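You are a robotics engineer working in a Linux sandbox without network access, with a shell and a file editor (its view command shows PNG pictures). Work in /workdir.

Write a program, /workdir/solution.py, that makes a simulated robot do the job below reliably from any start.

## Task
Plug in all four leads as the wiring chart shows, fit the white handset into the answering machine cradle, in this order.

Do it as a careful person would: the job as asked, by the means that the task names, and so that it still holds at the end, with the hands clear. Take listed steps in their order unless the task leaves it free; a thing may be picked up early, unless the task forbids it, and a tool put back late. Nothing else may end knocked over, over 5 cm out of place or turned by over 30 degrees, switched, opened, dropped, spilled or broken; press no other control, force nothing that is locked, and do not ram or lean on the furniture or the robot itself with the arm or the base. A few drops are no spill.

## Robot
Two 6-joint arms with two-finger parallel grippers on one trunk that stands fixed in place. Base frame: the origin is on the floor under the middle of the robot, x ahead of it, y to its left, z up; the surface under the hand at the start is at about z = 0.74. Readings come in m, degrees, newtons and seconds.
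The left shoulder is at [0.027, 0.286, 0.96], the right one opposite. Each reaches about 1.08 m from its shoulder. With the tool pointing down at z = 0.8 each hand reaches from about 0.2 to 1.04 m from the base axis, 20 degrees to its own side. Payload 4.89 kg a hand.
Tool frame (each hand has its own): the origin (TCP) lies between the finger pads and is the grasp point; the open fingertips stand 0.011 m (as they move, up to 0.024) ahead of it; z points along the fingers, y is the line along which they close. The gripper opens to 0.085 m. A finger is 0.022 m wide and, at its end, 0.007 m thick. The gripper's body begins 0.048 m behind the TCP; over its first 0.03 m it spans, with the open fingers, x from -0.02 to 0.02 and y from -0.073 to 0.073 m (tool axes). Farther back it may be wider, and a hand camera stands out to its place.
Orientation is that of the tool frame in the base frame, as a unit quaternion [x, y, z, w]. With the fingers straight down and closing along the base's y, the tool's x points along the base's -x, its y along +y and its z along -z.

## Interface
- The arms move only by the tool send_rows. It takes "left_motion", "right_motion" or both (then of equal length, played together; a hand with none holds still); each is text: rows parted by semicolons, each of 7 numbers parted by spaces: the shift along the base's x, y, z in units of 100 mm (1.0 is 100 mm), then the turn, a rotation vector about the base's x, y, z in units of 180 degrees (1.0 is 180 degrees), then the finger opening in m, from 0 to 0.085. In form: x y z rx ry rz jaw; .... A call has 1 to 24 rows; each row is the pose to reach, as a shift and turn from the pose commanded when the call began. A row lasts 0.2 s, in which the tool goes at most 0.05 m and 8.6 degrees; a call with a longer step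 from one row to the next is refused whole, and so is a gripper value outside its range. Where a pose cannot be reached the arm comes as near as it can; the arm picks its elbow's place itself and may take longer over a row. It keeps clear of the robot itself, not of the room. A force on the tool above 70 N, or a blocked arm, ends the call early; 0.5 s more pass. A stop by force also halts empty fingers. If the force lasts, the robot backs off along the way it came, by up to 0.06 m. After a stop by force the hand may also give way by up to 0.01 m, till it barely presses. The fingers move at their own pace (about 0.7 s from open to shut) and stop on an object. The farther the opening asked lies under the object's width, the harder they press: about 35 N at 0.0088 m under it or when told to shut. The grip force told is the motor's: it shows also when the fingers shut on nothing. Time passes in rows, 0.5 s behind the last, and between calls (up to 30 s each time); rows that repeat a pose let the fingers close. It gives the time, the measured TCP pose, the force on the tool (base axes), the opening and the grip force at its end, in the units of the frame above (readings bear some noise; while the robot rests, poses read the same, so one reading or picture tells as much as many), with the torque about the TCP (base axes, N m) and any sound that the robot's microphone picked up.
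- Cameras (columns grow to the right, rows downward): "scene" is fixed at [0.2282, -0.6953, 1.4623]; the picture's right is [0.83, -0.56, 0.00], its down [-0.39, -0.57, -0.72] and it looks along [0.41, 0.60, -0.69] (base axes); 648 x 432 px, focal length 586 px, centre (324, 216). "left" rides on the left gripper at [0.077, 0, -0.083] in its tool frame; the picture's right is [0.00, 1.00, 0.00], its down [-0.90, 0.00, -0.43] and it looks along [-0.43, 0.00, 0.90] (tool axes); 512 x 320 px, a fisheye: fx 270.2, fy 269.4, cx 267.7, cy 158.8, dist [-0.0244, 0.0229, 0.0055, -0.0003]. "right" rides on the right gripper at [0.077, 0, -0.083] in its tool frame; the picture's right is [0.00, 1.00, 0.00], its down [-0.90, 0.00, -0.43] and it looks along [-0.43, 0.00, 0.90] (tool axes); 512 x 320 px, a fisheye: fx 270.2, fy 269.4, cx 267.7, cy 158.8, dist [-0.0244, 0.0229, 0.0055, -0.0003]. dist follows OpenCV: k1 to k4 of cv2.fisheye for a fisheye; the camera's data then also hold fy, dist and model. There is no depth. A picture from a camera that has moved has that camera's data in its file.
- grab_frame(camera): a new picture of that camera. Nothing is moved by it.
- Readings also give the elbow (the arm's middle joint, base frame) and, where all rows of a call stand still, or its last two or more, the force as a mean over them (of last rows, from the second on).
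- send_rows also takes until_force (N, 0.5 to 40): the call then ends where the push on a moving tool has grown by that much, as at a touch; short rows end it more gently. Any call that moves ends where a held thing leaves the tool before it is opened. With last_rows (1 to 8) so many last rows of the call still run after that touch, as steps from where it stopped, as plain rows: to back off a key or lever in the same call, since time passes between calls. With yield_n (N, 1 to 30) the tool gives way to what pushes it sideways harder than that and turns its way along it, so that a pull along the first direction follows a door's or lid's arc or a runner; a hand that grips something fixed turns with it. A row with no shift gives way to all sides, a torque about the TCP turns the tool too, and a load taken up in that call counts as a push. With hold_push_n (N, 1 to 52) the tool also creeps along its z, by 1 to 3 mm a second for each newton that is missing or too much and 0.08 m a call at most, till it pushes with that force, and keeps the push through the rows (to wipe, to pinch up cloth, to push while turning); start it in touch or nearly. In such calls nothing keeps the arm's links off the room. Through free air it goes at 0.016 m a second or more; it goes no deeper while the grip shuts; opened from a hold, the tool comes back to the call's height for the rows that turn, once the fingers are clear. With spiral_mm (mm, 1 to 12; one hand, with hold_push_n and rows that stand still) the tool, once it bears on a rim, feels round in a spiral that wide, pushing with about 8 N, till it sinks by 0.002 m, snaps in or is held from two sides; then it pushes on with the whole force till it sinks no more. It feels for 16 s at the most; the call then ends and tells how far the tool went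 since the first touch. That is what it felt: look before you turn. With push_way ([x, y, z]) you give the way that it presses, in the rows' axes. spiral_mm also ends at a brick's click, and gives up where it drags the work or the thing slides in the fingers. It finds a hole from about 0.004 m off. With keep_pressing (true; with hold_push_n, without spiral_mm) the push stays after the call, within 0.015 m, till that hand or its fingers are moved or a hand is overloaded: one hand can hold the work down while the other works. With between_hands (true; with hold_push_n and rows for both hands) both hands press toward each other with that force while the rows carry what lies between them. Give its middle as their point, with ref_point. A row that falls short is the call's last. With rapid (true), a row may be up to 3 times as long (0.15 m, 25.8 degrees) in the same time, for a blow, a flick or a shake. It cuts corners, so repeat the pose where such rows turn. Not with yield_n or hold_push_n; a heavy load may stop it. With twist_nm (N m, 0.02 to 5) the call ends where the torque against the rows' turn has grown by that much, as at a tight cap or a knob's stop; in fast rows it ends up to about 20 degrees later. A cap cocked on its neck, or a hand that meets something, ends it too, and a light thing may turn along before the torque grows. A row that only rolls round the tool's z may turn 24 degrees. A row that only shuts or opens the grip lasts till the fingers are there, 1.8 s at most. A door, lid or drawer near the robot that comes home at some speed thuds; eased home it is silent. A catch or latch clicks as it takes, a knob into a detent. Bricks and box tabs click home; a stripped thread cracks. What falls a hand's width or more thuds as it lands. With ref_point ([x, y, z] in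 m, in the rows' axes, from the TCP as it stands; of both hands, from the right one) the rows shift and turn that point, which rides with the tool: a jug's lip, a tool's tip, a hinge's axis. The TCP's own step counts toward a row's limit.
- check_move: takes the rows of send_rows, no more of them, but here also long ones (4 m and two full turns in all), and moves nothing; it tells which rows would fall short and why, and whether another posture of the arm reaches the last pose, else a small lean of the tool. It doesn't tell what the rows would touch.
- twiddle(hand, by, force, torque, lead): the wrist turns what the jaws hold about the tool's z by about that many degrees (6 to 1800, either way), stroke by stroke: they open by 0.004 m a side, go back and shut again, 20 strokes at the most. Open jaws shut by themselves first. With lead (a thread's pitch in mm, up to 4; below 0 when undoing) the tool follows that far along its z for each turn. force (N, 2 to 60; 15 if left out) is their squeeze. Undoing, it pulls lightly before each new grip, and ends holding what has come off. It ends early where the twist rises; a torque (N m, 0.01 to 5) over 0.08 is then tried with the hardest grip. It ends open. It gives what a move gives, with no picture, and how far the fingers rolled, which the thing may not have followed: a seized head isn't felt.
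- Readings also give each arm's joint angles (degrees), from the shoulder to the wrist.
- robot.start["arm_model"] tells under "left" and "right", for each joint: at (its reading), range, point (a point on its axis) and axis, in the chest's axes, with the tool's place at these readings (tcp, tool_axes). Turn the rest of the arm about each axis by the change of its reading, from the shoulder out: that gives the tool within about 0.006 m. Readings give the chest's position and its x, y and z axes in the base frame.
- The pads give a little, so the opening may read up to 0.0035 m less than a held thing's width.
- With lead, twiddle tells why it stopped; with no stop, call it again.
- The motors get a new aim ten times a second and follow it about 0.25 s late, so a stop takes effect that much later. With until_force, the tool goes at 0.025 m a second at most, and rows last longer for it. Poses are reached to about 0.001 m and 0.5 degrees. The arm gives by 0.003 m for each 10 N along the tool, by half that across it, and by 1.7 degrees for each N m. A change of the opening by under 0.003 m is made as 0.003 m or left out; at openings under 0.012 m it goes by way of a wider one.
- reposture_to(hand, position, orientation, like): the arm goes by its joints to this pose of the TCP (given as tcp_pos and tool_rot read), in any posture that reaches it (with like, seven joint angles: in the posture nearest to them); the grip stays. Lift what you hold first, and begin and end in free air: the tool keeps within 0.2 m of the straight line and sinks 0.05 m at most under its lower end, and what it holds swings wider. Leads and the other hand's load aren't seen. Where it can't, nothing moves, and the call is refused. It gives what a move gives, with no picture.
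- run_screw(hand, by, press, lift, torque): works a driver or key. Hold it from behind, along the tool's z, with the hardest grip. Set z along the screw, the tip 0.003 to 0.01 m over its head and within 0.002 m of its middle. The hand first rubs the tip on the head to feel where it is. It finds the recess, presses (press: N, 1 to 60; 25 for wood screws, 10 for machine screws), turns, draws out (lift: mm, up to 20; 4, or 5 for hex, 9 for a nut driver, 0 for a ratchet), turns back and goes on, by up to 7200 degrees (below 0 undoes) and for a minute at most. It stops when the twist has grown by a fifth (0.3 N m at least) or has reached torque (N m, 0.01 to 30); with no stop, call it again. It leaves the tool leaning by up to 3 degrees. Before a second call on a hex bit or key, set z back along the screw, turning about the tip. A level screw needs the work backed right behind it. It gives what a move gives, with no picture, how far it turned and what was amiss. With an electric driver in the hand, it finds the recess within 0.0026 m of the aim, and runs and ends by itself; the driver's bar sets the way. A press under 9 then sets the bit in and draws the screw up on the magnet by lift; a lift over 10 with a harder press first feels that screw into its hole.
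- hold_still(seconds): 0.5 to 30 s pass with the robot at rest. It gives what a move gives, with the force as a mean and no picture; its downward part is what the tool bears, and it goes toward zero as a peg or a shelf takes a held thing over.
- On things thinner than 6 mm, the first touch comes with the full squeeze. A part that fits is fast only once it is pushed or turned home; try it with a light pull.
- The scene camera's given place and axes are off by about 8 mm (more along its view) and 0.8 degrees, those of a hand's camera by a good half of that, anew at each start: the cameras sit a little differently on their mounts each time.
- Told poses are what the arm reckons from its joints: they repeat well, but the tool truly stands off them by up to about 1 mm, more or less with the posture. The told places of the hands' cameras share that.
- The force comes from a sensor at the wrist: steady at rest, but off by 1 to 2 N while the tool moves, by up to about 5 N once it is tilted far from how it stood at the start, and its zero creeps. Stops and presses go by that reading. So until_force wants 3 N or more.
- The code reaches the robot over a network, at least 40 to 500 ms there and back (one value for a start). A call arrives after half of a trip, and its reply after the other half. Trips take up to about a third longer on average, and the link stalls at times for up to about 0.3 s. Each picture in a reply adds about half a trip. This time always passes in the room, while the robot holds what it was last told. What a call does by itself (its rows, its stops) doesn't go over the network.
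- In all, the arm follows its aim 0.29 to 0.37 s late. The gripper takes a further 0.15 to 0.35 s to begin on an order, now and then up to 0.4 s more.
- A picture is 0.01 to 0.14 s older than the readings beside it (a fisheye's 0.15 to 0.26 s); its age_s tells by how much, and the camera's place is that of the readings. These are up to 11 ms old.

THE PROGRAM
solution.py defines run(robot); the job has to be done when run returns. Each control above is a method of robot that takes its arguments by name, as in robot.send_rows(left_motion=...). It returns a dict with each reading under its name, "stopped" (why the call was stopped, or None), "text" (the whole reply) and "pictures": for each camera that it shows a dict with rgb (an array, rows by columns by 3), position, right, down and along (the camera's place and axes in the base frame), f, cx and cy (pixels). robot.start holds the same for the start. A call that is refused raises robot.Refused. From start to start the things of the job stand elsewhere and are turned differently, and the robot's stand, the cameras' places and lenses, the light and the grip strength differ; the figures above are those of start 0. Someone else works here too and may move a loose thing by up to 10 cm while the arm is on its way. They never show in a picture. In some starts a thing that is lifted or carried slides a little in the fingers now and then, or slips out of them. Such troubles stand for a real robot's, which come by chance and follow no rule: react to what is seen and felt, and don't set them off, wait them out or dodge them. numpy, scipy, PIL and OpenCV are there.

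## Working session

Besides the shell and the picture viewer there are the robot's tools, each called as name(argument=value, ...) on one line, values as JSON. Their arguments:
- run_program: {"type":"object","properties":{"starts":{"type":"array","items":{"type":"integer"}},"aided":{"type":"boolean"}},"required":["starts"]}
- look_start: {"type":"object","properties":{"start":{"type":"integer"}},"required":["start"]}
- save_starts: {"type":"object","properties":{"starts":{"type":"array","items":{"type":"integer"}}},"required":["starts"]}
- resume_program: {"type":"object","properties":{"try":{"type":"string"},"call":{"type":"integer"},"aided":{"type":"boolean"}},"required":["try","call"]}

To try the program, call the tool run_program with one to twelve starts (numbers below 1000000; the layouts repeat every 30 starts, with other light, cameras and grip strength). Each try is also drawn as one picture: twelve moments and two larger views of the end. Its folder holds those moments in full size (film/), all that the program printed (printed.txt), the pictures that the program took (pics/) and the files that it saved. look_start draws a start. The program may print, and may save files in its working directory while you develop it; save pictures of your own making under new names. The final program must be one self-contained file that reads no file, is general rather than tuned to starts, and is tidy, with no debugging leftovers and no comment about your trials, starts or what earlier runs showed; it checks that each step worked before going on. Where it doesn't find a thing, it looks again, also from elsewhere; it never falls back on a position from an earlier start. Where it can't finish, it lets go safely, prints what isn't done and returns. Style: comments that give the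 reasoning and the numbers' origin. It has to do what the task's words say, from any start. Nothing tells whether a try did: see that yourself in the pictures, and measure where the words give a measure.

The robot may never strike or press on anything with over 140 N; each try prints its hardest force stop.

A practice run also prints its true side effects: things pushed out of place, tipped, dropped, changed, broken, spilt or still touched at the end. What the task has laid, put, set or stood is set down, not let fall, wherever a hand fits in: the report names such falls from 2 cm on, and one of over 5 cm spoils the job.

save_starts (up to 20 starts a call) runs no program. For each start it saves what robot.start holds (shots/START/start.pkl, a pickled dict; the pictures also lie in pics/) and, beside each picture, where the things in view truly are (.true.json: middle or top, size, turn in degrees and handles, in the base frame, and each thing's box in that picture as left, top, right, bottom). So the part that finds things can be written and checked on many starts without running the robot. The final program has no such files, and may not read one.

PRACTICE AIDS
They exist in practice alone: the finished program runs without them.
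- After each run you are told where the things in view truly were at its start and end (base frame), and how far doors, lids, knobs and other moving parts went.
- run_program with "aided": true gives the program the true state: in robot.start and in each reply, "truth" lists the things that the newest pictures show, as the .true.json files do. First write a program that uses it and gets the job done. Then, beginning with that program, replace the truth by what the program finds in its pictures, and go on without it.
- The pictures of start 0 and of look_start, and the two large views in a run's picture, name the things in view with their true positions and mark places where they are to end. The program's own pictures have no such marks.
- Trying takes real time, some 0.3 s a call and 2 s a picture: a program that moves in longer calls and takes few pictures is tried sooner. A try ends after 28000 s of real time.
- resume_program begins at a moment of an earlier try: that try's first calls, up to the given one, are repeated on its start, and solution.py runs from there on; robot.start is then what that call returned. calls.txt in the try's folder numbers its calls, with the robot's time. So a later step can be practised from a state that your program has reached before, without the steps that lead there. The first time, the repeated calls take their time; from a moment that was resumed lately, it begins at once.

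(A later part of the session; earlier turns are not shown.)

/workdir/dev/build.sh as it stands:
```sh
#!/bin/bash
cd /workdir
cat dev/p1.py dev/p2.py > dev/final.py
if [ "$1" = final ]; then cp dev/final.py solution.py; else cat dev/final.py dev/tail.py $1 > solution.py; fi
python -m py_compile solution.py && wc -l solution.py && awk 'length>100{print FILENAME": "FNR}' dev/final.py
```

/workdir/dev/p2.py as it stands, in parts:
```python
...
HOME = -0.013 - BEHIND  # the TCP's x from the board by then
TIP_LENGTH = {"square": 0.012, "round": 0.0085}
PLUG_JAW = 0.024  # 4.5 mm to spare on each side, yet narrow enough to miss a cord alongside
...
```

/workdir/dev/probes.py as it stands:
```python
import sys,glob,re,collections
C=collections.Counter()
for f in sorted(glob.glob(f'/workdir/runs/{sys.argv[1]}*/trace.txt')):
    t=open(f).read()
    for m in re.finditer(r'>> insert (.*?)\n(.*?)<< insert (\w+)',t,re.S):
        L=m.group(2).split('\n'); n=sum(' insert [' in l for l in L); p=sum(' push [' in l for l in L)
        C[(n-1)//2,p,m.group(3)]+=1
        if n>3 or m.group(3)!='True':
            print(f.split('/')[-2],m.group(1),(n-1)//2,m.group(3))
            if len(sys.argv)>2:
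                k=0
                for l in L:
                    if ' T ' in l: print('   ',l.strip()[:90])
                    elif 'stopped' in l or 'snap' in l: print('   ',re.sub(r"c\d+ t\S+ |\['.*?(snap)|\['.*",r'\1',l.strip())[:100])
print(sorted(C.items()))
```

```bash
cd /workdir; python dev/probes.py 030 v | head -30; grep -B3 -A6 "held thing left" runs/030_start287/trace.txt | cut -c1-150; dev/build.sh final
```

```text
030_start287 [Grip(tw0,h0.0210,True),battery 6 V] 1 False
    T bla(-0.108,-0.109,0.746,31,90) bla(-0.046,-0.236,0.788,0,90)
    r insert [-0.0265 -0.2346  0.8086] 0 15 F [4.6, -1.0, -0.9] gap 0.0125 
    r insert [-0.0275 -0.2345  0.8096] 0 10 F [1.1, 0.1, 0.7] gap 0.0125 
    r push [-0.0206 -0.2346  0.8066] 0 14 F [5.0, 0.2, -4.4] gap 0.0125 
    r push [-0.017  -0.2348  0.8071] -0 12 F [-3.5, -2.2, 1.5] gap 0.0125 
[((0, 0, 'True'), 4), ((0, 1, 'True'), 43), ((1, 1, 'True'), 1), ((1, 3, 'False'), 1)]
    c295 t709.7 r grasp_handset [-0.1239 -0.4603  0.8721] -0 25 F [1.4, -1.9, 0.9] gap 0.048 
<< grasp_handset True
    c296 pic67 cradle
    c297 t712.2 r cradle [-0.1242 -0.4601  0.9699] -0 25 F [1.6, -2.1, -0.1] gap 0.0189 ['stopped in row 4 (right hand): the held thing left the tool'
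    c298 pic68 locate
<< follow_front [[0.669, -0.5094, 0.91],pitch-0.6,0.52945125]
    c299 t716.0 r cradle [-0.1201 -0.4599  0.9202] 0 25 F [1.9, -1.4, 0.8] gap 0.0 
    c300 t718.3 r set_down [-0.12   -0.4598  0.9198] -0 25 F [2.1, -1.6, 0.9] gap 0.0851 
<< cradle False
>> ready_handset []
1149 solution.py
```

```bash
cd /workdir; for r in 030_start287 026_start257; do n=$(grep -n "<< insert False" runs/$r/trace.txt | head -1 | cut -d: -f1); echo $r; sed -n "$((n-32)),$((n+42))p" runs/$r/trace.txt | grep " T \|Grip\|look_again \|pic.* insert\|push\| insert \[" | sed "s/\['stopped.*//; s/ t[0-9.]* / /" | cut -c1-125 | tail -24; done; python - <<'E'
import glob,re
for f in sorted(glob.glob('/workdir/runs/0[12]*/trace.txt')):
    s=int(f.split('start')[1].split('/')[0])
    if s%30==17:
        t=open(f).read(); print(f.split('/')[-2], t.count('<< insert False'), t.count('<< insert True'))
E
```

```text
030_start287
<< look_again black(-0.1404,-0.1741,-22,s0.96)
<< look_again black(-0.1406,-0.1737,-21,s0.93)
<< grasp_plug Grip(tw0,h0.0210,True)
>> insert [Grip(tw0,h0.0210,True),battery 6 V]
    c174 r insert [-0.0524 -0.2347  0.8087] 0 15 F [1.3, -1.0, 0.8] gap 0.0125 
    c175 pic44 insert
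      T bla(-0.108,-0.109,0.746,31,90) bla(-0.046,-0.236,0.788,0,90)
    c177 r insert [-0.0265 -0.2346  0.8086] 0 15 F [4.6, -1.0, -0.9] gap 0.0125 
    c179 r insert [-0.0275 -0.2345  0.8096] 0 10 F [1.1, 0.1, 0.7] gap 0.0125 
    c181 r push [-0.0206 -0.2346  0.8066] 0 14 F [5.0, 0.2, -4.4] gap 0.0125 
    c182 r push [-0.017  -0.2348  0.8071] -0 12 F [-3.5, -2.2, 1.5] gap 0.0125 
    c183 r push [-0.0543 -0.2345  0.8086] 0 13 F [1.5, -1.1, 0.1] gap 0.0125 
>> lay_plug [Grip(tw0,h0.0210,True),[-0.06,-0.228,0]]
      T bla(-0.106,-0.109,0.746,42,90) bla(-0.057,-0.228,0.746,6,90)
<< look_again black(-0.1035,-0.1081,41,s0.96)
<< look_again black(-0.1048,-0.1086,42,s0.92)
<< grasp_plug Grip(tw0,h0.0207,True)
>> insert [Grip(tw0,h0.0207,True),machine 6 V]
    c203 r insert [-0.052  -0.0521  0.8088] 0 15 F [1.0, -1.0, 0.3] gap 0.0125 
    c204 pic48 insert
      T bla(-0.045,-0.053,0.788,1,90) bla(-0.055,-0.223,0.746,-31,90)
    c206 r insert [-0.0235 -0.0515  0.809 ] 0 15 F [8.3, 0.3, -2.8] gap 0.0125 
026_start257
    c177 r insert [-0.0267 -0.2352  0.809 ] -0 15 F [2.2, 0.3, -1.4] gap 0.0126 
    c178 r insert [-0.0375 -0.2347  0.8087] 0 10 F [-1.1, 0.2, -0.8] gap 0.0126 
    c179 r insert [-0.0284 -0.2345  0.8077] 0 10 F [-1.0, 0.0, 0.0] gap 0.0126 
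    c180 r insert [-0.0405 -0.2352  0.8101] -0 20 F [-0.8, 0.4, -0.6] gap 0.0126 
    c181 r insert [-0.0318 -0.235   0.8089] -0 20 F [0.0, 0.2, -3.1] gap 0.0126 
    c182 r insert [-0.0351 -0.235   0.8092] 0 5 F [-0.4, 0.0, -0.7] gap 0.0126 
    c183 r insert [-0.0257 -0.2349  0.8084] 0 5 F [-0.9, 0.2, -0.5] gap 0.0126 
    c184 r insert [-0.0332 -0.2357  0.8067] 0 0 F [-0.3, 0.3, -0.5] gap 0.0126 
    c185 r insert [-0.0235 -0.2349  0.8062] 0 0 F [-1.3, -0.1, -0.8] gap 0.0126 
    c186 r insert [-0.0307 -0.2355  0.8066] -0 -5 F [0.3, -0.7, -0.3] gap 0.0126 
    c187 r insert [-0.0203 -0.2351  0.8056] -0 -5 F [-0.5, -0.8, -0.3] gap 0.0126 
    c188 r push [-0.0197 -0.2348  0.8068] -0 -5 F [-3.1, -0.6, 1.3] gap 0.0126 
    c189 r push [-0.0476 -0.2356  0.8051] -0 -5 F [0.1, -0.9, -0.1] gap 0.0126 
>> lay_plug [Grip(tw0,h0.0210,True),[-0.06,-0.224,0]]
      T bla(-0.105,-0.109,0.746,41,90) bla(-0.053,-0.224,0.746,8,90)
<< look_again black(-0.1029,-0.1079,41,s0.96)
<< look_again black(-0.1045,-0.1087,41,s0.90)
<< grasp_plug Grip(tw0,h0.0208,True)
>> insert [Grip(tw0,h0.0208,True),machine 6 V]
    c209 r insert [-0.0516 -0.0517  0.8087] 0 15 F [-0.5, 0.8, -0.5] gap 0.0126 
    c210 pic48 insert
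      T bla(-0.046,-0.052,0.788,0,90) bla(-0.052,-0.218,0.746,-29,90)
    c211 r insert [-0.0384 -0.0521  0.8086] 0 15 F [-0.8, 0.3, -0.4] gap 0.0126 
    c212 r insert [-0.0245 -0.0524  0.8081] 0 15 F [4.2, 1.5, -1.4] gap 0.0126 
012_start77 0 8
016_start137 0 8
026_start257 1 8
```

```bash
cd /workdir; sed -i 's/TIP_LENGTH = {"square": 0.012, "round": 0.0085}/TIP_LENGTH = {"square": 0.012, "round": 0.0095}  # how far short of home a plug meets the face/' dev/p2.py; dev/build.sh final; grep -n "TIP_LENGTH =" solution.py; grep -n "open(\|pickle\|truth\|_say\|import " solution.py; cp solution.py dev/solution_A.py
```

```text
1149 solution.py
564:TIP_LENGTH = {"square": 0.012, "round": 0.0095}  # how far short of home a plug meets the face
11:from collections import namedtuple
12:from functools import cached_property, lru_cache
13:from itertools import product
15:import cv2
16:import numpy as np
17:from scipy.optimize import least_squares
18:from scipy.spatial import ConvexHull
19:from scipy.spatial.transform import Rotation
```

run_program(starts=[1020,1321,1622,1923,2224,2525,2826,3127,3428,3729,4030,4331])

```text
start 1020: the program ran to its end; ended at 566 s after 278 calls; force stops 0; side effects: none; picture: runs/031_start1020/film.png
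truly, at the start (base frame, m): grey lead middle [0.512, 0.328, 0.742]; grey plug middle [0.616, 0.291, 0.746], turned -128.0 degrees; grey plug middle [0.571, 0.235, 0.746], turned -128.0 degrees; green lead middle [0.57, -0.11, 0.743]; green plug middle [0.644, -0.029, 0.746], turned -61.0 degrees; green plug middle [0.678, -0.092, 0.746], turned -61.0 degrees; black lead middle [0.582, 0.064, 0.743]; black plug middle [0.677, 0.118, 0.746], turned -79.0 degrees; black plug middle [0.69, 0.048, 0.746], turned -80.0 degrees; black lead middle [0.61, -0.194, 0.743]; black plug middle [0.706, -0.143, 0.746], turned -82.0 degrees; black plug middle [0.717, -0.214, 0.746], turned -82.0 degrees; white handset middle [0.589, -0.467, 0.814], turned -33.0 degrees; answering machine cradle top [0.836, -0.086, 0.824], turned -90.0 degrees
truly, at the end (base frame, m): grey lead middle [0.685, 0.242, 0.766]; grey plug middle [0.784, 0.304, 0.788], turned -90.0 degrees; grey plug middle [0.784, 0.179, 0.788], turned -90.0 degrees; green lead middle [0.692, 0.017, 0.765]; green plug middle [0.784, 0.109, 0.788], turned -90.0 degrees; green plug middle [0.784, -0.074, 0.788], turned -90.0 degrees; black lead middle [0.721, -0.105, 0.78]; black plug middle [0.782, 0.039, 0.788], turned -91.0 degrees; black plug middle [0.782, -0.251, 0.788], turned -91.0 degrees; black lead middle [0.692, -0.229, 0.764]; black plug middle [0.782, -0.138, 0.788], turned -90.0 degrees; black plug middle [0.782, -0.321, 0.788], turned -90.0 degrees; white handset middle [0.836, -0.086, 0.898], turned -90.0 degrees; answering machine cradle top [0.836, -0.086, 0.824], turned -90.0 degrees
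All leads and the handset are in.

start 1321: the program ran to its end; ended at 574 s after 279 calls; force stops 0; side effects: none; picture: runs/031_start1321/film.png
truly, at the start (base frame, m): grey lead middle [0.479, 0.371, 0.743]; grey plug middle [0.584, 0.406, 0.746], turned -91.0 degrees; grey plug middle [0.583, 0.334, 0.746], turned -91.0 degrees; green lead middle [0.524, 0.005, 0.743]; green plug middle [0.635, 0.002, 0.746], turned -111.0 degrees; green plug middle [0.609, -0.065, 0.746], turned -111.0 degrees; black lead middle [0.497, 0.148, 0.743]; black plug middle [0.603, 0.172, 0.746], turned -97.0 degrees; black plug middle [0.594, 0.101, 0.746], turned -97.0 degrees; black lead middle [0.472, -0.224, 0.743]; black plug middle [0.577, -0.196, 0.746], turned -95.0 degrees; black plug middle [0.571, -0.268, 0.746], turned -95.0 degrees; white handset middle [0.48, -0.35, 0.814], turned -22.0 degrees; answering machine cradle top [0.73, -0.05, 0.824], turned -90.0 degrees
truly, at the end (base frame, m): grey lead middle [0.579, 0.277, 0.765]; grey plug middle [0.678, 0.339, 0.788], turned -90.0 degrees; grey plug middle [0.678, 0.215, 0.788], turned -90.0 degrees; green lead middle [0.586, 0.053, 0.765]; green plug middle [0.678, 0.144, 0.788], turned -90.0 degrees; green plug middle [0.678, -0.039, 0.788], turned -90.0 degrees; black lead middle [0.615, -0.07, 0.78]; black plug middle [0.676, 0.075, 0.788], turned -90.0 degrees; black plug middle [0.676, -0.215, 0.788], turned -91.0 degrees; black lead middle [0.585, -0.194, 0.764]; black plug middle [0.676, -0.103, 0.788], turned -90.0 degrees; black plug middle [0.676, -0.285, 0.787], turned -90.0 degrees; white handset middle [0.729, -0.05, 0.898], turned -90.0 degrees; answering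 machine cradle top [0.73, -0.05, 0.824], turned -90.0 degrees
All leads and the handset are in.

start 1622: the program ran to its end; ended at 610 s after 298 calls; force stops 0; side effects: none; picture: runs/031_start1622/film.png
truly, at the start (base frame, m): grey lead middle [0.352, 0.325, 0.743]; grey plug middle [0.456, 0.361, 0.746], turned -90.0 degrees; grey plug middle [0.456, 0.289, 0.746], turned -90.0 degrees; green lead middle [0.371, -0.055, 0.743]; green plug middle [0.469, 0.015, 0.746], turned -66.0 degrees; green plug middle [0.471, -0.066, 0.746], turned -69.0 degrees; black lead middle [0.43, 0.241, 0.743]; black plug middle [0.54, 0.226, 0.746], turned -122.0 degrees; black plug middle [0.503, 0.165, 0.746], turned -122.0 degrees; black lead middle [0.44, -0.139, 0.743]; black plug middle [0.544, -0.1, 0.746], turned -83.0 degrees; black plug middle [0.54, -0.171, 0.746], turned -90.0 degrees; white handset middle [0.525, -0.386, 0.814], turned 89.0 degrees; answering machine cradle top [0.659, -0.05, 0.824], turned -90.0 degrees; wiring chart middle [0.894, 0.023, 0.873], turned -90.0 degrees
truly, at the end (base frame, m): grey lead middle [0.508, 0.277, 0.766]; grey plug middle [0.607, 0.34, 0.788], turned -90.0 degrees; grey plug middle [0.607, 0.215, 0.788], turned -90.0 degrees; green lead middle [0.515, 0.052, 0.765]; green plug middle [0.607, 0.145, 0.788], turned -90.0 degrees; green plug middle [0.607, -0.039, 0.788], turned -90.0 degrees; black lead middle [0.543, -0.071, 0.78]; black plug middle [0.605, 0.074, 0.788], turned -89.0 degrees; black plug middle [0.605, -0.215, 0.788], turned -91.0 degrees; black lead middle [0.515, -0.193, 0.764]; black plug middle [0.605, -0.102, 0.788], turned -90.0 degrees; black plug middle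 [0.605, -0.285, 0.788], turned -90.0 degrees; white handset middle [0.659, -0.051, 0.898], turned -90.0 degrees; answering machine cradle top [0.659, -0.05, 0.824], turned -90.0 degrees
All leads and the handset are in.

start 1923: the program ran to its end; ended at 601 s after 292 calls; force stops 0; side effects: none; picture: runs/031_start1923/film.png
truly, at the start (base frame, m): grey lead middle [0.454, 0.424, 0.742]; grey plug middle [0.555, 0.468, 0.746], turned -85.0 degrees; grey plug middle [0.561, 0.396, 0.746], turned -85.0 degrees; green lead middle [0.498, 0.153, 0.743]; green plug middle [0.608, 0.15, 0.746], turned -110.0 degrees; green plug middle [0.583, 0.082, 0.746], turned -110.0 degrees; black lead middle [0.562, 0.311, 0.743]; black plug middle [0.655, 0.366, 0.746], turned -79.0 degrees; black plug middle [0.669, 0.295, 0.746], turned -79.0 degrees; black lead middle [0.46, -0.048, 0.743]; black plug middle [0.568, -0.064, 0.746], turned -118.0 degrees; black plug middle [0.534, -0.127, 0.746], turned -118.0 degrees; white handset middle [0.591, -0.211, 0.814], turned -175.0 degrees; answering machine cradle top [0.765, 0.056, 0.824], turned -90.0 degrees
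truly, at the end (base frame, m): grey lead middle [0.614, 0.383, 0.766]; grey plug middle [0.713, 0.446, 0.788], turned -90.0 degrees; grey plug middle [0.713, 0.32, 0.788], turned -90.0 degrees; green lead middle [0.621, 0.158, 0.765]; green plug middle [0.713, 0.251, 0.788], turned -90.0 degrees; green plug middle [0.713, 0.067, 0.788], turned -90.0 degrees; black lead middle [0.65, 0.036, 0.78]; black plug middle [0.711, 0.18, 0.788], turned -90.0 degrees; black plug middle [0.711, -0.109, 0.788], turned -91.0 degrees; black lead middle [0.621, -0.087, 0.765]; black plug middle [0.711, 0.004, 0.788], turned -90.0 degrees; black plug middle [0.711, -0.179, 0.788], turned -90.0 degrees; white handset middle [0.766, 0.055, 0.898], turned -90.0 degrees; answering machine cradle top [0.765, 0.056, 0.824], turned -90.0 degrees
All leads and the handset are in.

start 2224: the program ran to its end; ended at 609 s after 283 calls; force stops 0; side effects: none; picture: runs/031_start2224/film.png
truly, at the start (base frame, m): grey lead middle [0.513, 0.491, 0.743]; grey plug middle [0.618, 0.46, 0.746], turned -125.0 degrees; grey plug middle [0.577, 0.401, 0.746], turned -125.0 degrees; green lead middle [0.557, 0.072, 0.743]; green plug middle [0.667, 0.084, 0.746], turned -103.0 degrees; green plug middle [0.651, 0.014, 0.746], turned -103.0 degrees; black lead middle [0.535, 0.278, 0.743]; black plug middle [0.626, 0.337, 0.746], turned -77.0 degrees; black plug middle [0.643, 0.267, 0.746], turned -77.0 degrees; black lead middle [0.511, -0.103, 0.743]; black plug middle [0.603, -0.044, 0.746], turned -77.0 degrees; black plug middle [0.619, -0.114, 0.746], turned -77.0 degrees; white handset middle [0.511, -0.295, 0.814], turned -19.0 degrees; answering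 machine cradle top [0.765, 0.056, 0.824], turned -90.0 degrees
truly, at the end (base frame, m): grey lead middle [0.614, 0.384, 0.765]; grey plug middle [0.713, 0.446, 0.788], turned -90.0 degrees; grey plug middle [0.713, 0.32, 0.788], turned -90.0 degrees; green lead middle [0.621, 0.159, 0.764]; green plug middle [0.713, 0.251, 0.788], turned -90.0 degrees; green plug middle [0.713, 0.068, 0.788], turned -90.0 degrees; black lead middle [0.65, 0.036, 0.779]; black plug middle [0.711, 0.181, 0.788], turned -90.0 degrees; black plug middle [0.711, -0.109, 0.788], turned -91.0 degrees; black lead middle [0.621, -0.088, 0.764]; black plug middle [0.711, 0.004, 0.787], turned -91.0 degrees; black plug middle [0.711, -0.179, 0.788], turned -90.0 degrees; white handset middle [0.765, 0.055, 0.898], turned -90.0 degrees; answering machine cradle top [0.765, 0.056, 0.824], turned -90.0 degrees
All leads and the handset are in.

start 2525: the program ran to its end; ended at 545 s after 278 calls; force stops 0; side effects: none; picture: runs/031_start2525/film.png
truly, at the start (base frame, m): grey lead middle [0.437, 0.421, 0.743]; grey plug middle [0.543, 0.392, 0.746], turned -124.0 degrees; grey plug middle [0.503, 0.332, 0.746], turned -124.0 degrees; green lead middle [0.512, 0.064, 0.743]; green plug middle [0.621, 0.087, 0.746], turned -98.0 degrees; green plug middle [0.61, 0.016, 0.746], turned -98.0 degrees; black lead middle [0.481, 0.151, 0.743]; black plug middle [0.567, 0.216, 0.746], turned -70.0 degrees; black plug middle [0.591, 0.149, 0.746], turned -72.0 degrees; black lead middle [0.51, -0.102, 0.743]; black plug middle [0.616, -0.125, 0.746], turned -122.0 degrees; black plug middle [0.577, -0.186, 0.746], turned -122.0 degrees; white handset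 middle [0.485, -0.268, 0.814], turned -155.0 degrees; answering machine cradle top [0.73, 0.02, 0.824], turned -90.0 degrees
truly, at the end (base frame, m): grey lead middle [0.579, 0.348, 0.765]; grey plug middle [0.678, 0.41, 0.788], turned -90.0 degrees; grey plug middle [0.678, 0.285, 0.788], turned -90.0 degrees; green lead middle [0.586, 0.123, 0.765]; green plug middle [0.678, 0.215, 0.788], turned -90.0 degrees; green plug middle [0.678, 0.032, 0.788], turned -90.0 degrees; black lead middle [0.614, 0.001, 0.78]; black plug middle [0.676, 0.145, 0.788], turned -90.0 degrees; black plug middle [0.676, -0.144, 0.788], turned -91.0 degrees; black lead middle [0.586, -0.123, 0.765]; black plug middle [0.676, -0.032, 0.788], turned -90.0 degrees; black plug middle [0.676, -0.215, 0.788], turned -90.0 degrees; white handset middle [0.729, 0.02, 0.898], turned -90.0 degrees; answering machine cradle top [0.73, 0.02, 0.824], turned -90.0 degrees
All leads and the handset are in.

start 2826: the program ran to its end; ended at 578 s after 279 calls; force stops 0; side effects: none; picture: runs/031_start2826/film.png
truly, at the start (base frame, m): grey lead middle [0.496, 0.333, 0.743]; grey plug middle [0.602, 0.362, 0.746], turned -94.0 degrees; grey plug middle [0.597, 0.29, 0.746], turned -94.0 degrees; green lead middle [0.54, -0.088, 0.743]; green plug middle [0.621, -0.014, 0.746], turned -67.0 degrees; green plug middle [0.65, -0.08, 0.746], turned -67.0 degrees; black lead middle [0.528, 0.141, 0.743]; black plug middle [0.632, 0.171, 0.746], turned -94.0 degrees; black plug middle [0.628, 0.099, 0.746], turned -94.0 degrees; black lead middle [0.502, -0.292, 0.743]; black plug middle [0.592, -0.231, 0.746], turned -75.0 degrees; black plug middle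 [0.611, -0.3, 0.746], turned -75.0 degrees; white handset middle [0.578, -0.47, 0.814], turned -164.0 degrees; answering machine cradle top [0.765, -0.086, 0.824], turned -90.0 degrees
truly, at the end (base frame, m): grey lead middle [0.614, 0.242, 0.765]; grey plug middle [0.713, 0.304, 0.788], turned -90.0 degrees; grey plug middle [0.713, 0.179, 0.788], turned -90.0 degrees; green lead middle [0.621, 0.017, 0.765]; green plug middle [0.713, 0.109, 0.788], turned -90.0 degrees; green plug middle [0.713, -0.074, 0.788], turned -90.0 degrees; black lead middle [0.65, -0.105, 0.78]; black plug middle [0.711, 0.039, 0.788], turned -90.0 degrees; black plug middle [0.711, -0.251, 0.788], turned -91.0 degrees; black lead middle [0.621, -0.229, 0.765]; black plug middle [0.711, -0.138, 0.788], turned -90.0 degrees; black plug middle [0.711, -0.321, 0.788], turned -90.0 degrees; white handset middle [0.765, -0.086, 0.898], turned -90.0 degrees; answering machine cradle top [0.765, -0.086, 0.824], turned -90.0 degrees
All leads and the handset are in.

start 3127: the program ran to its end; ended at 565 s after 281 calls; force stops 0; side effects: none; picture: runs/031_start3127/film.png
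truly, at the start (base frame, m): grey lead middle [0.587, 0.344, 0.743]; grey plug middle [0.697, 0.35, 0.746], turned -106.0 degrees; grey plug middle [0.678, 0.281, 0.746], turned -106.0 degrees; green lead middle [0.642, -0.023, 0.743]; green plug middle [0.731, 0.042, 0.746], turned -73.0 degrees; green plug middle [0.753, -0.027, 0.746], turned -73.0 degrees; black lead middle [0.601, 0.11, 0.743]; black plug middle [0.686, 0.177, 0.746], turned -71.0 degrees; black plug middle [0.709, 0.109, 0.746], turned -71.0 degrees; black lead middle [0.612, -0.25, 0.743]; black plug middle [0.678, -0.164, 0.746], turned -57.0 degrees; black plug middle [0.717, -0.224, 0.746], turned -57.0 degrees; white handset middle [0.771, -0.338, 0.814], turned -162.0 degrees; answering machine cradle top [0.871, -0.051, 0.824], turned -90.0 degrees
truly, at the end (base frame, m): grey lead middle [0.72, 0.277, 0.765]; grey plug middle [0.819, 0.34, 0.788], turned -90.0 degrees; grey plug middle [0.819, 0.214, 0.788], turned -90.0 degrees; green lead middle [0.727, 0.052, 0.765]; green plug middle [0.819, 0.144, 0.788], turned -90.0 degrees; green plug middle [0.819, -0.039, 0.788], turned -90.0 degrees; black lead middle [0.756, -0.07, 0.78]; black plug middle [0.817, 0.074, 0.788], turned -90.0 degrees; black plug middle [0.817, -0.215, 0.788], turned -91.0 degrees; black lead middle [0.727, -0.194, 0.765]; black plug middle [0.817, -0.103, 0.788], turned -90.0 degrees; black plug middle [0.817, -0.286, 0.788], turned -90.0 degrees; white handset middle [0.872, -0.05, 0.898], turned -90.0 degrees; answering machine cradle top [0.871, -0.051, 0.824], turned -90.0 degrees
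All leads and the handset are in.

start 3428: the program ran to its end; ended at 542 s after 279 calls; force stops 0; side effects: none; picture: runs/031_start3428/film.png
truly, at the start (base frame, m): grey lead middle [0.545, 0.242, 0.743]; grey plug middle [0.655, 0.251, 0.746], turned -104.0 degrees; grey plug middle [0.638, 0.181, 0.746], turned -104.0 degrees; green lead middle [0.551, -0.06, 0.743]; green plug middle [0.651, -0.014, 0.746], turned -84.0 degrees; green plug middle [0.659, -0.085, 0.746], turned -84.0 degrees; black lead middle [0.595, 0.11, 0.743]; black plug middle [0.698, 0.147, 0.746], turned -89.0 degrees; black plug middle [0.698, 0.076, 0.746], turned -89.0 degrees; black lead middle [0.575, -0.253, 0.743]; black plug middle [0.684, -0.255, 0.746], turned -111.0 degrees; black plug middle [0.659, -0.322, 0.746], turned -111.0 degrees; white handset middle [0.598, -0.418, 0.814], turned -11.0 degrees; answering machine cradle top [0.8, -0.121, 0.824], turned -90.0 degrees
truly, at the end (base frame, m): grey lead middle [0.65, 0.206, 0.765]; grey plug middle [0.748, 0.269, 0.788], turned -90.0 degrees; grey plug middle [0.748, 0.144, 0.788], turned -90.0 degrees; green lead middle [0.656, -0.018, 0.765]; green plug middle [0.748, 0.074, 0.788], turned -90.0 degrees; green plug middle [0.748, -0.109, 0.788], turned -90.0 degrees; black lead middle [0.686, -0.141, 0.78]; black plug middle [0.747, 0.004, 0.787], turned -90.0 degrees; black plug middle [0.747, -0.286, 0.788], turned -91.0 degrees; black lead middle [0.656, -0.264, 0.765]; black plug middle [0.747, -0.173, 0.788], turned -90.0 degrees; black plug middle [0.747, -0.356, 0.788], turned -90.0 degrees; white handset middle [0.8, -0.122, 0.898], turned -90.0 degrees; answering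 machine cradle top [0.8, -0.121, 0.824], turned -90.0 degrees
All leads and the handset are in.

start 3729: the program ran to its end; ended at 586 s after 279 calls; force stops 0; side effects: none; picture: runs/031_start3729/film.png
truly, at the start (base frame, m): grey lead middle [0.486, 0.282, 0.743]; grey plug middle [0.596, 0.276, 0.746], turned -112.0 degrees; grey plug middle [0.569, 0.209, 0.746], turned -112.0 degrees; green lead middle [0.489, -0.085, 0.743]; green plug middle [0.598, -0.107, 0.746], turned -120.0 degrees; green plug middle [0.561, -0.169, 0.746], turned -120.0 degrees; black lead middle [0.479, 0.063, 0.743]; black plug middle [0.585, 0.039, 0.746], turned -122.0 degrees; black plug middle [0.547, -0.022, 0.746], turned -122.0 degrees; black lead middle [0.511, -0.321, 0.743]; black plug middle [0.59, -0.247, 0.746], turned -67.0 degrees; black plug middle [0.619, -0.313, 0.746], turned -67.0 degrees; white handset middle [0.528, -0.484, 0.814], turned 10.0 degrees; answering machine cradle top [0.73, -0.121, 0.824], turned -90.0 degrees
truly, at the end (base frame, m): grey lead middle [0.579, 0.206, 0.766]; grey plug middle [0.678, 0.269, 0.788], turned -90.0 degrees; grey plug middle [0.678, 0.144, 0.788], turned -90.0 degrees; green lead middle [0.586, -0.018, 0.765]; green plug middle [0.678, 0.074, 0.788], turned -90.0 degrees; green plug middle [0.678, -0.109, 0.788], turned -90.0 degrees; black lead middle [0.615, -0.14, 0.78]; black plug middle [0.676, 0.004, 0.788], turned -90.0 degrees; black plug middle [0.676, -0.286, 0.788], turned -91.0 degrees; black lead middle [0.585, -0.265, 0.764]; black plug middle [0.676, -0.173, 0.787], turned -90.0 degrees; black plug middle [0.676, -0.356, 0.788], turned -90.0 degrees; white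 handset middle [0.73, -0.121, 0.898], turned -90.0 degrees; answering machine cradle top [0.73, -0.121, 0.824], turned -90.0 degrees
All leads and the handset are in.

start 4030: the program ran to its end; ended at 574 s after 279 calls; force stops 0; side effects: none; picture: runs/031_start4030/film.png
truly, at the start (base frame, m): grey lead middle [0.525, 0.344, 0.743]; grey plug middle [0.625, 0.392, 0.746], turned -83.0 degrees; grey plug middle [0.633, 0.32, 0.746], turned -83.0 degrees; green lead middle [0.549, 0.024, 0.743]; green plug middle [0.653, 0.059, 0.746], turned -91.0 degrees; green plug middle [0.652, -0.013, 0.746], turned -91.0 degrees; black lead middle [0.595, 0.146, 0.743]; black plug middle [0.671, 0.224, 0.746], turned -64.0 degrees; black plug middle [0.703, 0.159, 0.746], turned -64.0 degrees; black lead middle [0.589, -0.078, 0.743]; black plug middle [0.698, -0.078, 0.746], turned -110.0 degrees; black plug middle [0.674, -0.146, 0.746], turned -110.0 degrees; white handset middle [0.676, -0.262, 0.814], turned 63.0 degrees; answering machine cradle top [0.8, 0.02, 0.824], turned -90.0 degrees
truly, at the end (base frame, m): grey lead middle [0.65, 0.348, 0.766]; grey plug middle [0.749, 0.41, 0.788], turned -90.0 degrees; grey plug middle [0.748, 0.285, 0.788], turned -90.0 degrees; green lead middle [0.656, 0.123, 0.765]; green plug middle [0.748, 0.215, 0.788], turned -90.0 degrees; green plug middle [0.748, 0.032, 0.788], turned -90.0 degrees; black lead middle [0.685, 0.0, 0.78]; black plug middle [0.747, 0.145, 0.787], turned -90.0 degrees; black plug middle [0.747, -0.145, 0.788], turned -91.0 degrees; black lead middle [0.656, -0.123, 0.764]; black plug middle [0.747, -0.032, 0.788], turned -90.0 degrees; black plug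 middle [0.746, -0.215, 0.787], turned -90.0 degrees; white handset middle [0.8, 0.02, 0.898], turned -90.0 degrees; answering machine cradle top [0.8, 0.02, 0.824], turned -90.0 degrees
All leads and the handset are in.

start 4331: the program ran to its end; ended at 654 s after 278 calls; force stops 0; side effects: none; picture: runs/031_start4331/film.png
truly, at the start (base frame, m): grey lead middle [0.512, 0.519, 0.743]; grey plug middle [0.622, 0.511, 0.746], turned -113.0 degrees; grey plug middle [0.594, 0.445, 0.746], turned -113.0 degrees; green lead middle [0.515, 0.152, 0.743]; green plug middle [0.624, 0.173, 0.746], turned -98.0 degrees; green plug middle [0.613, 0.102, 0.746], turned -98.0 degrees; black lead middle [0.591, 0.317, 0.743]; black plug middle [0.689, 0.364, 0.746], turned -84.0 degrees; black plug middle [0.697, 0.293, 0.746], turned -84.0 degrees; black lead middle [0.559, -0.086, 0.743]; black plug middle [0.663, -0.054, 0.746], turned -92.0 degrees; black plug middle [0.66, -0.126, 0.746], turned -92.0 degrees; white handset middle [0.682, -0.238, 0.814], turned -142.0 degrees; answering machine cradle top [0.8, 0.091, 0.824], turned -90.0 degrees
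truly, at the end (base frame, m): grey lead middle [0.65, 0.419, 0.766]; grey plug middle [0.749, 0.481, 0.788], turned -90.0 degrees; grey plug middle [0.748, 0.356, 0.788], turned -90.0 degrees; green lead middle [0.656, 0.194, 0.765]; green plug middle [0.748, 0.286, 0.788], turned -90.0 degrees; green plug middle [0.748, 0.103, 0.788], turned -90.0 degrees; black lead middle [0.685, 0.072, 0.78]; black plug middle [0.747, 0.216, 0.788], turned -91.0 degrees; black plug middle [0.747, -0.074, 0.788], turned -91.0 degrees; black lead middle [0.656, -0.052, 0.765]; black plug middle [0.747, 0.039, 0.788], turned -90.0 degrees; black plug middle [0.746, -0.144, 0.788], turned -89.0 degrees; white handset middle [0.801, 0.09, 0.898], turned -90.0 degrees; answering machine cradle top [0.8, 0.091, 0.824], turned -90.0 degrees
All leads and the handset are in.
```

```bash
cd /workdir; cmp solution.py dev/solution_A.py && echo same; ls runs/031_start1622 runs/031_start1622/film; ls runs/031_start1622/pics | tail -12; grep -il "thud\|left the tool" runs/031_*/calls.txt; head -3 runs/031_start1622/calls.txt | cut -c1-200
```

```text
same
runs/031_start1622:
calls.txt
film
film.png
pics
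printed.txt
solution.py

runs/031_start1622/film:
00_0s.png
01_28s.png
02_51s.png
03_85s.png
04_110s.png
05_147s.png
06_190s.png
07_238s.png
08_297s.png
09_394s.png
10_495s.png
11_610s.png
326_right.json
326_right.png
330_right.json
330_right.png
333_right.json
333_right.png
335_right.json
335_right.png
338_right.json
338_right.png
340_right.json
340_right.png
1 2.4 s send_rows
2 4.6 s send_rows
3 4.7 s grab_frame
```

run_program(starts=[4632,4933,5234,5535,5836,6137,6438,6739,7040])

```text
start 4632: the program ran to its end; ended at 630 s after 277 calls; force stops 0; side effects: none; picture: runs/032_start4632/film.png
truly, at the start (base frame, m): grey lead middle [0.475, 0.332, 0.743]; grey plug middle [0.539, 0.422, 0.746], turned -54.0 degrees; grey plug middle [0.581, 0.363, 0.746], turned -54.0 degrees; green lead middle [0.445, 0.087, 0.743]; green plug middle [0.556, 0.078, 0.746], turned -113.0 degrees; green plug middle [0.525, 0.013, 0.746], turned -114.0 degrees; black lead middle [0.438, 0.188, 0.743]; black plug middle [0.532, 0.248, 0.746], turned -71.0 degrees; black plug middle [0.542, 0.177, 0.746], turned -76.0 degrees; black lead middle [0.358, -0.103, 0.741]; black plug middle [0.465, -0.084, 0.746], turned -100.0 degrees; black plug middle [0.454, -0.155, 0.746], turned -100.0 degrees; white handset middle [0.512, -0.355, 0.814], turned 71.0 degrees; answering machine cradle top [0.694, -0.015, 0.824], turned -90.0 degrees
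truly, at the end (base frame, m): grey lead middle [0.544, 0.312, 0.766]; grey plug middle [0.642, 0.375, 0.788], turned -90.0 degrees; grey plug middle [0.642, 0.25, 0.788], turned -90.0 degrees; green lead middle [0.55, 0.088, 0.765]; green plug middle [0.642, 0.18, 0.788], turned -90.0 degrees; green plug middle [0.642, -0.003, 0.788], turned -90.0 degrees; black lead middle [0.579, -0.035, 0.78]; black plug middle [0.641, 0.11, 0.788], turned -90.0 degrees; black plug middle [0.641, -0.18, 0.788], turned -91.0 degrees; black lead middle [0.55, -0.158, 0.765]; black plug middle [0.64, -0.067, 0.788], turned -91.0 degrees; black plug middle [0.641, -0.25, 0.788], turned -90.0 degrees; white handset middle [0.694, -0.016, 0.898], turned -89.0 degrees; answering machine cradle top [0.694, -0.015, 0.824], turned -90.0 degrees
All leads and the handset are in.

start 4933: the program ran to its end; ended at 627 s after 325 calls; force stops 0; side effects: none; picture: runs/032_start4933/film.png
truly, at the start (base frame, m): grey lead middle [0.514, 0.242, 0.743]; grey plug middle [0.608, 0.3, 0.746], turned -77.0 degrees; grey plug middle [0.623, 0.23, 0.746], turned -77.0 degrees; green lead middle [0.556, -0.07, 0.743]; green plug middle [0.636, 0.006, 0.746], turned -65.0 degrees; green plug middle [0.666, -0.06, 0.746], turned -65.0 degrees; black lead middle [0.572, 0.098, 0.743]; black plug middle [0.676, 0.131, 0.746], turned -92.0 degrees; black plug middle [0.674, 0.059, 0.746], turned -92.0 degrees; black lead middle [0.597, -0.248, 0.743]; black plug middle [0.672, -0.17, 0.746], turned -63.0 degrees; black plug middle [0.705, -0.234, 0.746], turned -63.0 degrees; white handset middle [0.698, -0.369, 0.814], turned -160.0 degrees; answering machine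 cradle top [0.8, -0.05, 0.824], turned -90.0 degrees
truly, at the end (base frame, m): grey lead middle [0.65, 0.277, 0.765]; grey plug middle [0.748, 0.339, 0.788], turned -90.0 degrees; grey plug middle [0.748, 0.214, 0.788], turned -90.0 degrees; green lead middle [0.656, 0.052, 0.765]; green plug middle [0.748, 0.144, 0.788], turned -90.0 degrees; green plug middle [0.748, -0.039, 0.788], turned -90.0 degrees; black lead middle [0.685, -0.07, 0.78]; black plug middle [0.747, 0.075, 0.788], turned -90.0 degrees; black plug middle [0.747, -0.215, 0.788], turned -91.0 degrees; black lead middle [0.656, -0.194, 0.764]; black plug middle [0.747, -0.103, 0.788], turned -90.0 degrees; black plug middle [0.746, -0.286, 0.788], turned -90.0 degrees; white handset middle [0.8, -0.051, 0.898], turned -90.0 degrees; answering machine cradle top [0.8, -0.05, 0.824], turned -90.0 degrees
All leads and the handset are in.

start 5234: the program ran to its end; ended at 581 s after 275 calls; force stops 0; side effects: none; picture: runs/032_start5234/film.png
truly, at the start (base frame, m): grey lead middle [0.584, 0.425, 0.743]; grey plug middle [0.694, 0.44, 0.746], turned -101.0 degrees; grey plug middle [0.68, 0.369, 0.746], turned -101.0 degrees; green lead middle [0.52, 0.098, 0.743]; green plug middle [0.623, 0.138, 0.746], turned -88.0 degrees; green plug middle [0.626, 0.066, 0.746], turned -88.0 degrees; black lead middle [0.547, 0.23, 0.743]; black plug middle [0.644, 0.28, 0.746], turned -82.0 degrees; black plug middle [0.654, 0.209, 0.746], turned -82.0 degrees; black lead middle [0.558, -0.069, 0.743]; black plug middle [0.666, -0.053, 0.746], turned -101.0 degrees; black plug middle [0.652, -0.124, 0.746], turned -101.0 degrees; white handset middle [0.624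, -0.262, 0.814], turned -51.0 degrees; answering machine cradle top [0.8, 0.02, 0.824], turned -90.0 degrees
truly, at the end (base frame, m): grey lead middle [0.65, 0.348, 0.765]; grey plug middle [0.748, 0.41, 0.788], turned -90.0 degrees; grey plug middle [0.748, 0.285, 0.788], turned -90.0 degrees; green lead middle [0.656, 0.123, 0.765]; green plug middle [0.748, 0.215, 0.788], turned -90.0 degrees; green plug middle [0.748, 0.032, 0.788], turned -90.0 degrees; black lead middle [0.685, 0.001, 0.78]; black plug middle [0.747, 0.145, 0.788], turned -90.0 degrees; black plug middle [0.747, -0.144, 0.788], turned -91.0 degrees; black lead middle [0.656, -0.123, 0.764]; black plug middle [0.747, -0.032, 0.788], turned -90.0 degrees; black plug middle [0.747, -0.215, 0.788], turned -90.0 degrees; white handset middle [0.799, 0.02, 0.898], turned -90.0 degrees; answering machine cradle top [0.8, 0.02, 0.824], turned -90.0 degrees
All leads and the handset are in.

start 5535: the program ran to its end; ended at 544 s after 280 calls; force stops 0; side effects: none; picture: runs/032_start5535/film.png
truly, at the start (base frame, m): grey lead middle [0.531, 0.521, 0.743]; grey plug middle [0.639, 0.502, 0.746], turned -119.0 degrees; grey plug middle [0.604, 0.439, 0.746], turned -119.0 degrees; green lead middle [0.533, 0.137, 0.743]; green plug middle [0.641, 0.157, 0.746], turned -98.0 degrees; green plug middle [0.631, 0.086, 0.746], turned -98.0 degrees; black lead middle [0.563, 0.222, 0.743]; black plug middle [0.652, 0.284, 0.746], turned -74.0 degrees; black plug middle [0.671, 0.215, 0.746], turned -74.0 degrees; black lead middle [0.536, -0.068, 0.743]; black plug middle [0.597, 0.022, 0.746], turned -54.0 degrees; black plug middle [0.64, -0.036, 0.746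], turned -54.0 degrees; white handset middle [0.68, -0.318, 0.814], turned -84.0 degrees; answering machine cradle top [0.8, 0.091, 0.824], turned -90.0 degrees
truly, at the end (base frame, m): grey lead middle [0.65, 0.418, 0.766]; grey plug middle [0.749, 0.481, 0.788], turned -90.0 degrees; grey plug middle [0.749, 0.356, 0.788], turned -90.0 degrees; green lead middle [0.656, 0.194, 0.765]; green plug middle [0.748, 0.286, 0.788], turned -90.0 degrees; green plug middle [0.748, 0.103, 0.788], turned -90.0 degrees; black lead middle [0.685, 0.072, 0.78]; black plug middle [0.747, 0.216, 0.788], turned -90.0 degrees; black plug middle [0.747, -0.074, 0.788], turned -91.0 degrees; black lead middle [0.656, -0.052, 0.764]; black plug middle [0.747, 0.039, 0.788], turned -90.0 degrees; black plug middle [0.747, -0.144, 0.788], turned -91.0 degrees; white handset middle [0.8, 0.091, 0.898], turned -90.0 degrees; answering machine cradle top [0.8, 0.091, 0.824], turned -90.0 degrees
All leads and the handset are in.

start 5836: the program ran to its end; ended at 559 s after 279 calls; force stops 0; side effects: none; picture: runs/032_start5836/film.png
truly, at the start (base frame, m): grey lead middle [0.66, 0.303, 0.743]; grey plug middle [0.746, 0.373, 0.746], turned -70.0 degrees; grey plug middle [0.771, 0.305, 0.746], turned -70.0 degrees; green lead middle [0.633, -0.095, 0.743]; green plug middle [0.722, -0.03, 0.746], turned -73.0 degrees; green plug middle [0.743, -0.099, 0.746], turned -73.0 degrees; black lead middle [0.62, 0.119, 0.743]; black plug middle [0.728, 0.133, 0.746], turned -102.0 degrees; black plug middle [0.714, 0.063, 0.746], turned -102.0 degrees; black lead middle [0.546, -0.208, 0.742]; black plug middle [0.636, -0.148, 0.746], turned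 -76.0 degrees; black plug middle [0.654, -0.217, 0.746], turned -76.0 degrees; white handset middle [0.639, -0.342, 0.814], turned 62.0 degrees; answering machine cradle top [0.871, -0.051, 0.824], turned -90.0 degrees
truly, at the end (base frame, m): grey lead middle [0.72, 0.277, 0.765]; grey plug middle [0.819, 0.34, 0.788], turned -90.0 degrees; grey plug middle [0.819, 0.215, 0.788], turned -90.0 degrees; green lead middle [0.727, 0.052, 0.765]; green plug middle [0.819, 0.144, 0.788], turned -90.0 degrees; green plug middle [0.819, -0.039, 0.788], turned -90.0 degrees; black lead middle [0.756, -0.07, 0.78]; black plug middle [0.817, 0.074, 0.788], turned -90.0 degrees; black plug middle [0.817, -0.215, 0.788], turned -91.0 degrees; black lead middle [0.727, -0.194, 0.764]; black plug middle [0.817, -0.102, 0.787], turned -90.0 degrees; black plug middle [0.817, -0.285, 0.787], turned -90.0 degrees; white handset middle [0.871, -0.05, 0.898], turned -90.0 degrees; answering machine cradle top [0.871, -0.051, 0.824], turned -90.0 degrees
All leads and the handset are in.

start 6137: the program ran to its end; ended at 582 s after 310 calls; force stops 0; side effects: none; picture: runs/032_start6137/film.png
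truly, at the start (base frame, m): grey lead middle [0.514, 0.269, 0.743]; grey plug middle [0.606, 0.33, 0.746], turned -76.0 degrees; grey plug middle [0.624, 0.26, 0.746], turned -76.0 degrees; green lead middle [0.549, -0.011, 0.743]; green plug middle [0.651, 0.029, 0.746], turned -88.0 degrees; green plug middle [0.654, -0.043, 0.746], turned -88.0 degrees; black lead middle [0.591, 0.136, 0.743]; black plug middle [0.69, 0.181, 0.746], turned -85.0 degrees; black plug middle [0.697, 0.109, 0.746], turned -85.0 degrees; black lead middle [0.537, -0.153, 0.743]; black plug middle [0.646, -0.158, 0.746], turned -112.0 degrees; black plug middle [0.619, -0.224, 0.746], turned -112.0 degrees; white handset middle [0.596, -0.379, 0.814], turned -33.0 degrees; answering machine cradle top [0.8, -0.05, 0.824], turned -90.0 degrees
truly, at the end (base frame, m): grey lead middle [0.65, 0.277, 0.766]; grey plug middle [0.749, 0.34, 0.788], turned -90.0 degrees; grey plug middle [0.748, 0.215, 0.788], turned -90.0 degrees; green lead middle [0.656, 0.053, 0.765]; green plug middle [0.748, 0.145, 0.788], turned -90.0 degrees; green plug middle [0.748, -0.039, 0.788], turned -90.0 degrees; black lead middle [0.685, -0.07, 0.779]; black plug middle [0.747, 0.075, 0.788], turned -90.0 degrees; black plug middle [0.746, -0.215, 0.788], turned -91.0 degrees; black lead middle [0.656, -0.194, 0.764]; black plug middle [0.746, -0.102, 0.787], turned -90.0 degrees; black plug middle [0.746, -0.285, 0.788], turned -90.0 degrees; white handset middle [0.8, -0.051, 0.898], turned -90.0 degrees; answering machine cradle top [0.8, -0.05, 0.824], turned -90.0 degrees
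All leads and the handset are in.

start 6438: the program ran to its end; ended at 548 s after 276 calls; force stops 0; side effects: none; picture: runs/032_start6438/film.png
truly, at the start (base frame, m): grey lead middle [0.532, 0.28, 0.743]; grey plug middle [0.641, 0.271, 0.746], turned -114.0 degrees; grey plug middle [0.612, 0.205, 0.746], turned -114.0 degrees; green lead middle [0.557, -0.09, 0.743]; green plug middle [0.664, -0.064, 0.746], turned -96.0 degrees; green plug middle [0.657, -0.136, 0.746], turned -96.0 degrees; black lead middle [0.526, 0.045, 0.743]; black plug middle [0.617, 0.104, 0.746], turned -76.0 degrees; black plug middle [0.634, 0.034, 0.746], turned -76.0 degrees; black lead middle [0.509, -0.249, 0.743]; black plug middle [0.61, -0.208, 0.746], turned -87.0 degrees; black plug middle [0.614, -0.279, 0.746], turned -87.0 degrees; white handset middle [0.598, -0.432, 0.814], turned 134.0 degrees; answering machine cradle top [0.8, -0.121, 0.824], turned -90.0 degrees
truly, at the end (base frame, m): grey lead middle [0.65, 0.206, 0.766]; grey plug middle [0.748, 0.269, 0.788], turned -90.0 degrees; grey plug middle [0.748, 0.144, 0.788], turned -90.0 degrees; green lead middle [0.656, -0.018, 0.765]; green plug middle [0.748, 0.074, 0.788], turned -90.0 degrees; green plug middle [0.748, -0.109, 0.788], turned -90.0 degrees; black lead middle [0.685, -0.141, 0.779]; black plug middle [0.746, 0.004, 0.787], turned -90.0 degrees; black plug middle [0.747, -0.286, 0.788], turned -91.0 degrees; black lead middle [0.656, -0.264, 0.765]; black plug middle [0.747, -0.173, 0.787], turned -90.0 degrees; black plug middle [0.747, -0.356, 0.788], turned -90.0 degrees; white handset middle [0.8, -0.121, 0.898], turned -90.0 degrees; answering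 machine cradle top [0.8, -0.121, 0.824], turned -90.0 degrees
All leads and the handset are in.

start 6739: the program ran to its end; ended at 546 s after 279 calls; force stops 0; side effects: none; picture: runs/032_start6739/film.png
truly, at the start (base frame, m): grey lead middle [0.455, 0.272, 0.74]; grey plug middle [0.562, 0.245, 0.746], turned -123.0 degrees; grey plug middle [0.522, 0.185, 0.746], turned -123.0 degrees; green lead middle [0.553, -0.177, 0.743]; green plug middle [0.625, -0.102, 0.746], turned -56.0 degrees; green plug middle [0.666, -0.161, 0.746], turned -56.0 degrees; black lead middle [0.546, 0.055, 0.743]; black plug middle [0.654, 0.042, 0.746], turned -116.0 degrees; black plug middle [0.622, -0.023, 0.746], turned -116.0 degrees; black lead middle [0.525, -0.267, 0.743]; black plug middle [0.606, -0.194, 0.746], turned -67.0 degrees; black plug middle [0.634, -0.26, 0.746], turned -67.0 degrees; white handset middle [0.781, -0.492, 0.814], turned 161.0 degrees; answering machine cradle top [0.8, -0.121, 0.824], turned -90.0 degrees
truly, at the end (base frame, m): grey lead middle [0.65, 0.206, 0.765]; grey plug middle [0.748, 0.269, 0.788], turned -90.0 degrees; grey plug middle [0.748, 0.144, 0.788], turned -90.0 degrees; green lead middle [0.657, -0.01, 0.765]; green plug middle [0.748, 0.074, 0.788], turned -90.0 degrees; green plug middle [0.748, -0.109, 0.788], turned -90.0 degrees; black lead middle [0.685, -0.141, 0.779]; black plug middle [0.747, 0.004, 0.788], turned -90.0 degrees; black plug middle [0.746, -0.286, 0.788], turned -91.0 degrees; black lead middle [0.656, -0.265, 0.765]; black plug middle [0.746, -0.173, 0.787], turned -90.0 degrees; black plug middle [0.747, -0.356, 0.788], turned -90.0 degrees; white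 handset middle [0.8, -0.122, 0.898], turned -90.0 degrees; answering machine cradle top [0.8, -0.121, 0.824], turned -90.0 degrees
All leads and the handset are in.

start 7040: the program ran to its end; ended at 596 s after 281 calls; force stops 0; side effects: none; picture: runs/032_start7040/film.png
truly, at the start (base frame, m): grey lead middle [0.486, 0.274, 0.742]; grey plug middle [0.58, 0.339, 0.746], turned -67.0 degrees; grey plug middle [0.591, 0.271, 0.746], turned -73.0 degrees; green lead middle [0.545, 0.042, 0.743]; green plug middle [0.655, 0.036, 0.746], turned -112.0 degrees; green plug middle [0.628, -0.03, 0.746], turned -112.0 degrees; black lead middle [0.537, 0.16, 0.743]; black plug middle [0.646, 0.145, 0.746], turned -115.0 degrees; black plug middle [0.611, 0.083, 0.746], turned -117.0 degrees; black lead middle [0.528, -0.194, 0.743]; black plug middle [0.628, -0.152, 0.746], turned -87.0 degrees; black plug middle [0.632, -0.224, 0.746], turned -87.0 degrees; white handset middle [0.706, -0.401, 0.814], turned 70.0 degrees; answering machine cradle top [0.8, -0.05, 0.824], turned -90.0 degrees
truly, at the end (base frame, m): grey lead middle [0.65, 0.276, 0.765]; grey plug middle [0.748, 0.34, 0.788], turned -90.0 degrees; grey plug middle [0.748, 0.214, 0.788], turned -90.0 degrees; green lead middle [0.656, 0.053, 0.765]; green plug middle [0.748, 0.145, 0.788], turned -90.0 degrees; green plug middle [0.748, -0.039, 0.788], turned -90.0 degrees; black lead middle [0.686, -0.07, 0.78]; black plug middle [0.747, 0.075, 0.788], turned -91.0 degrees; black plug middle [0.747, -0.215, 0.788], turned -91.0 degrees; black lead middle [0.656, -0.194, 0.765]; black plug middle [0.747, -0.102, 0.788], turned -90.0 degrees; black plug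 middle [0.747, -0.285, 0.788], turned -90.0 degrees; white handset middle [0.8, -0.051, 0.898], turned -90.0 degrees; answering machine cradle top [0.8, -0.05, 0.824], turned -90.0 degrees
All leads and the handset are in.
```

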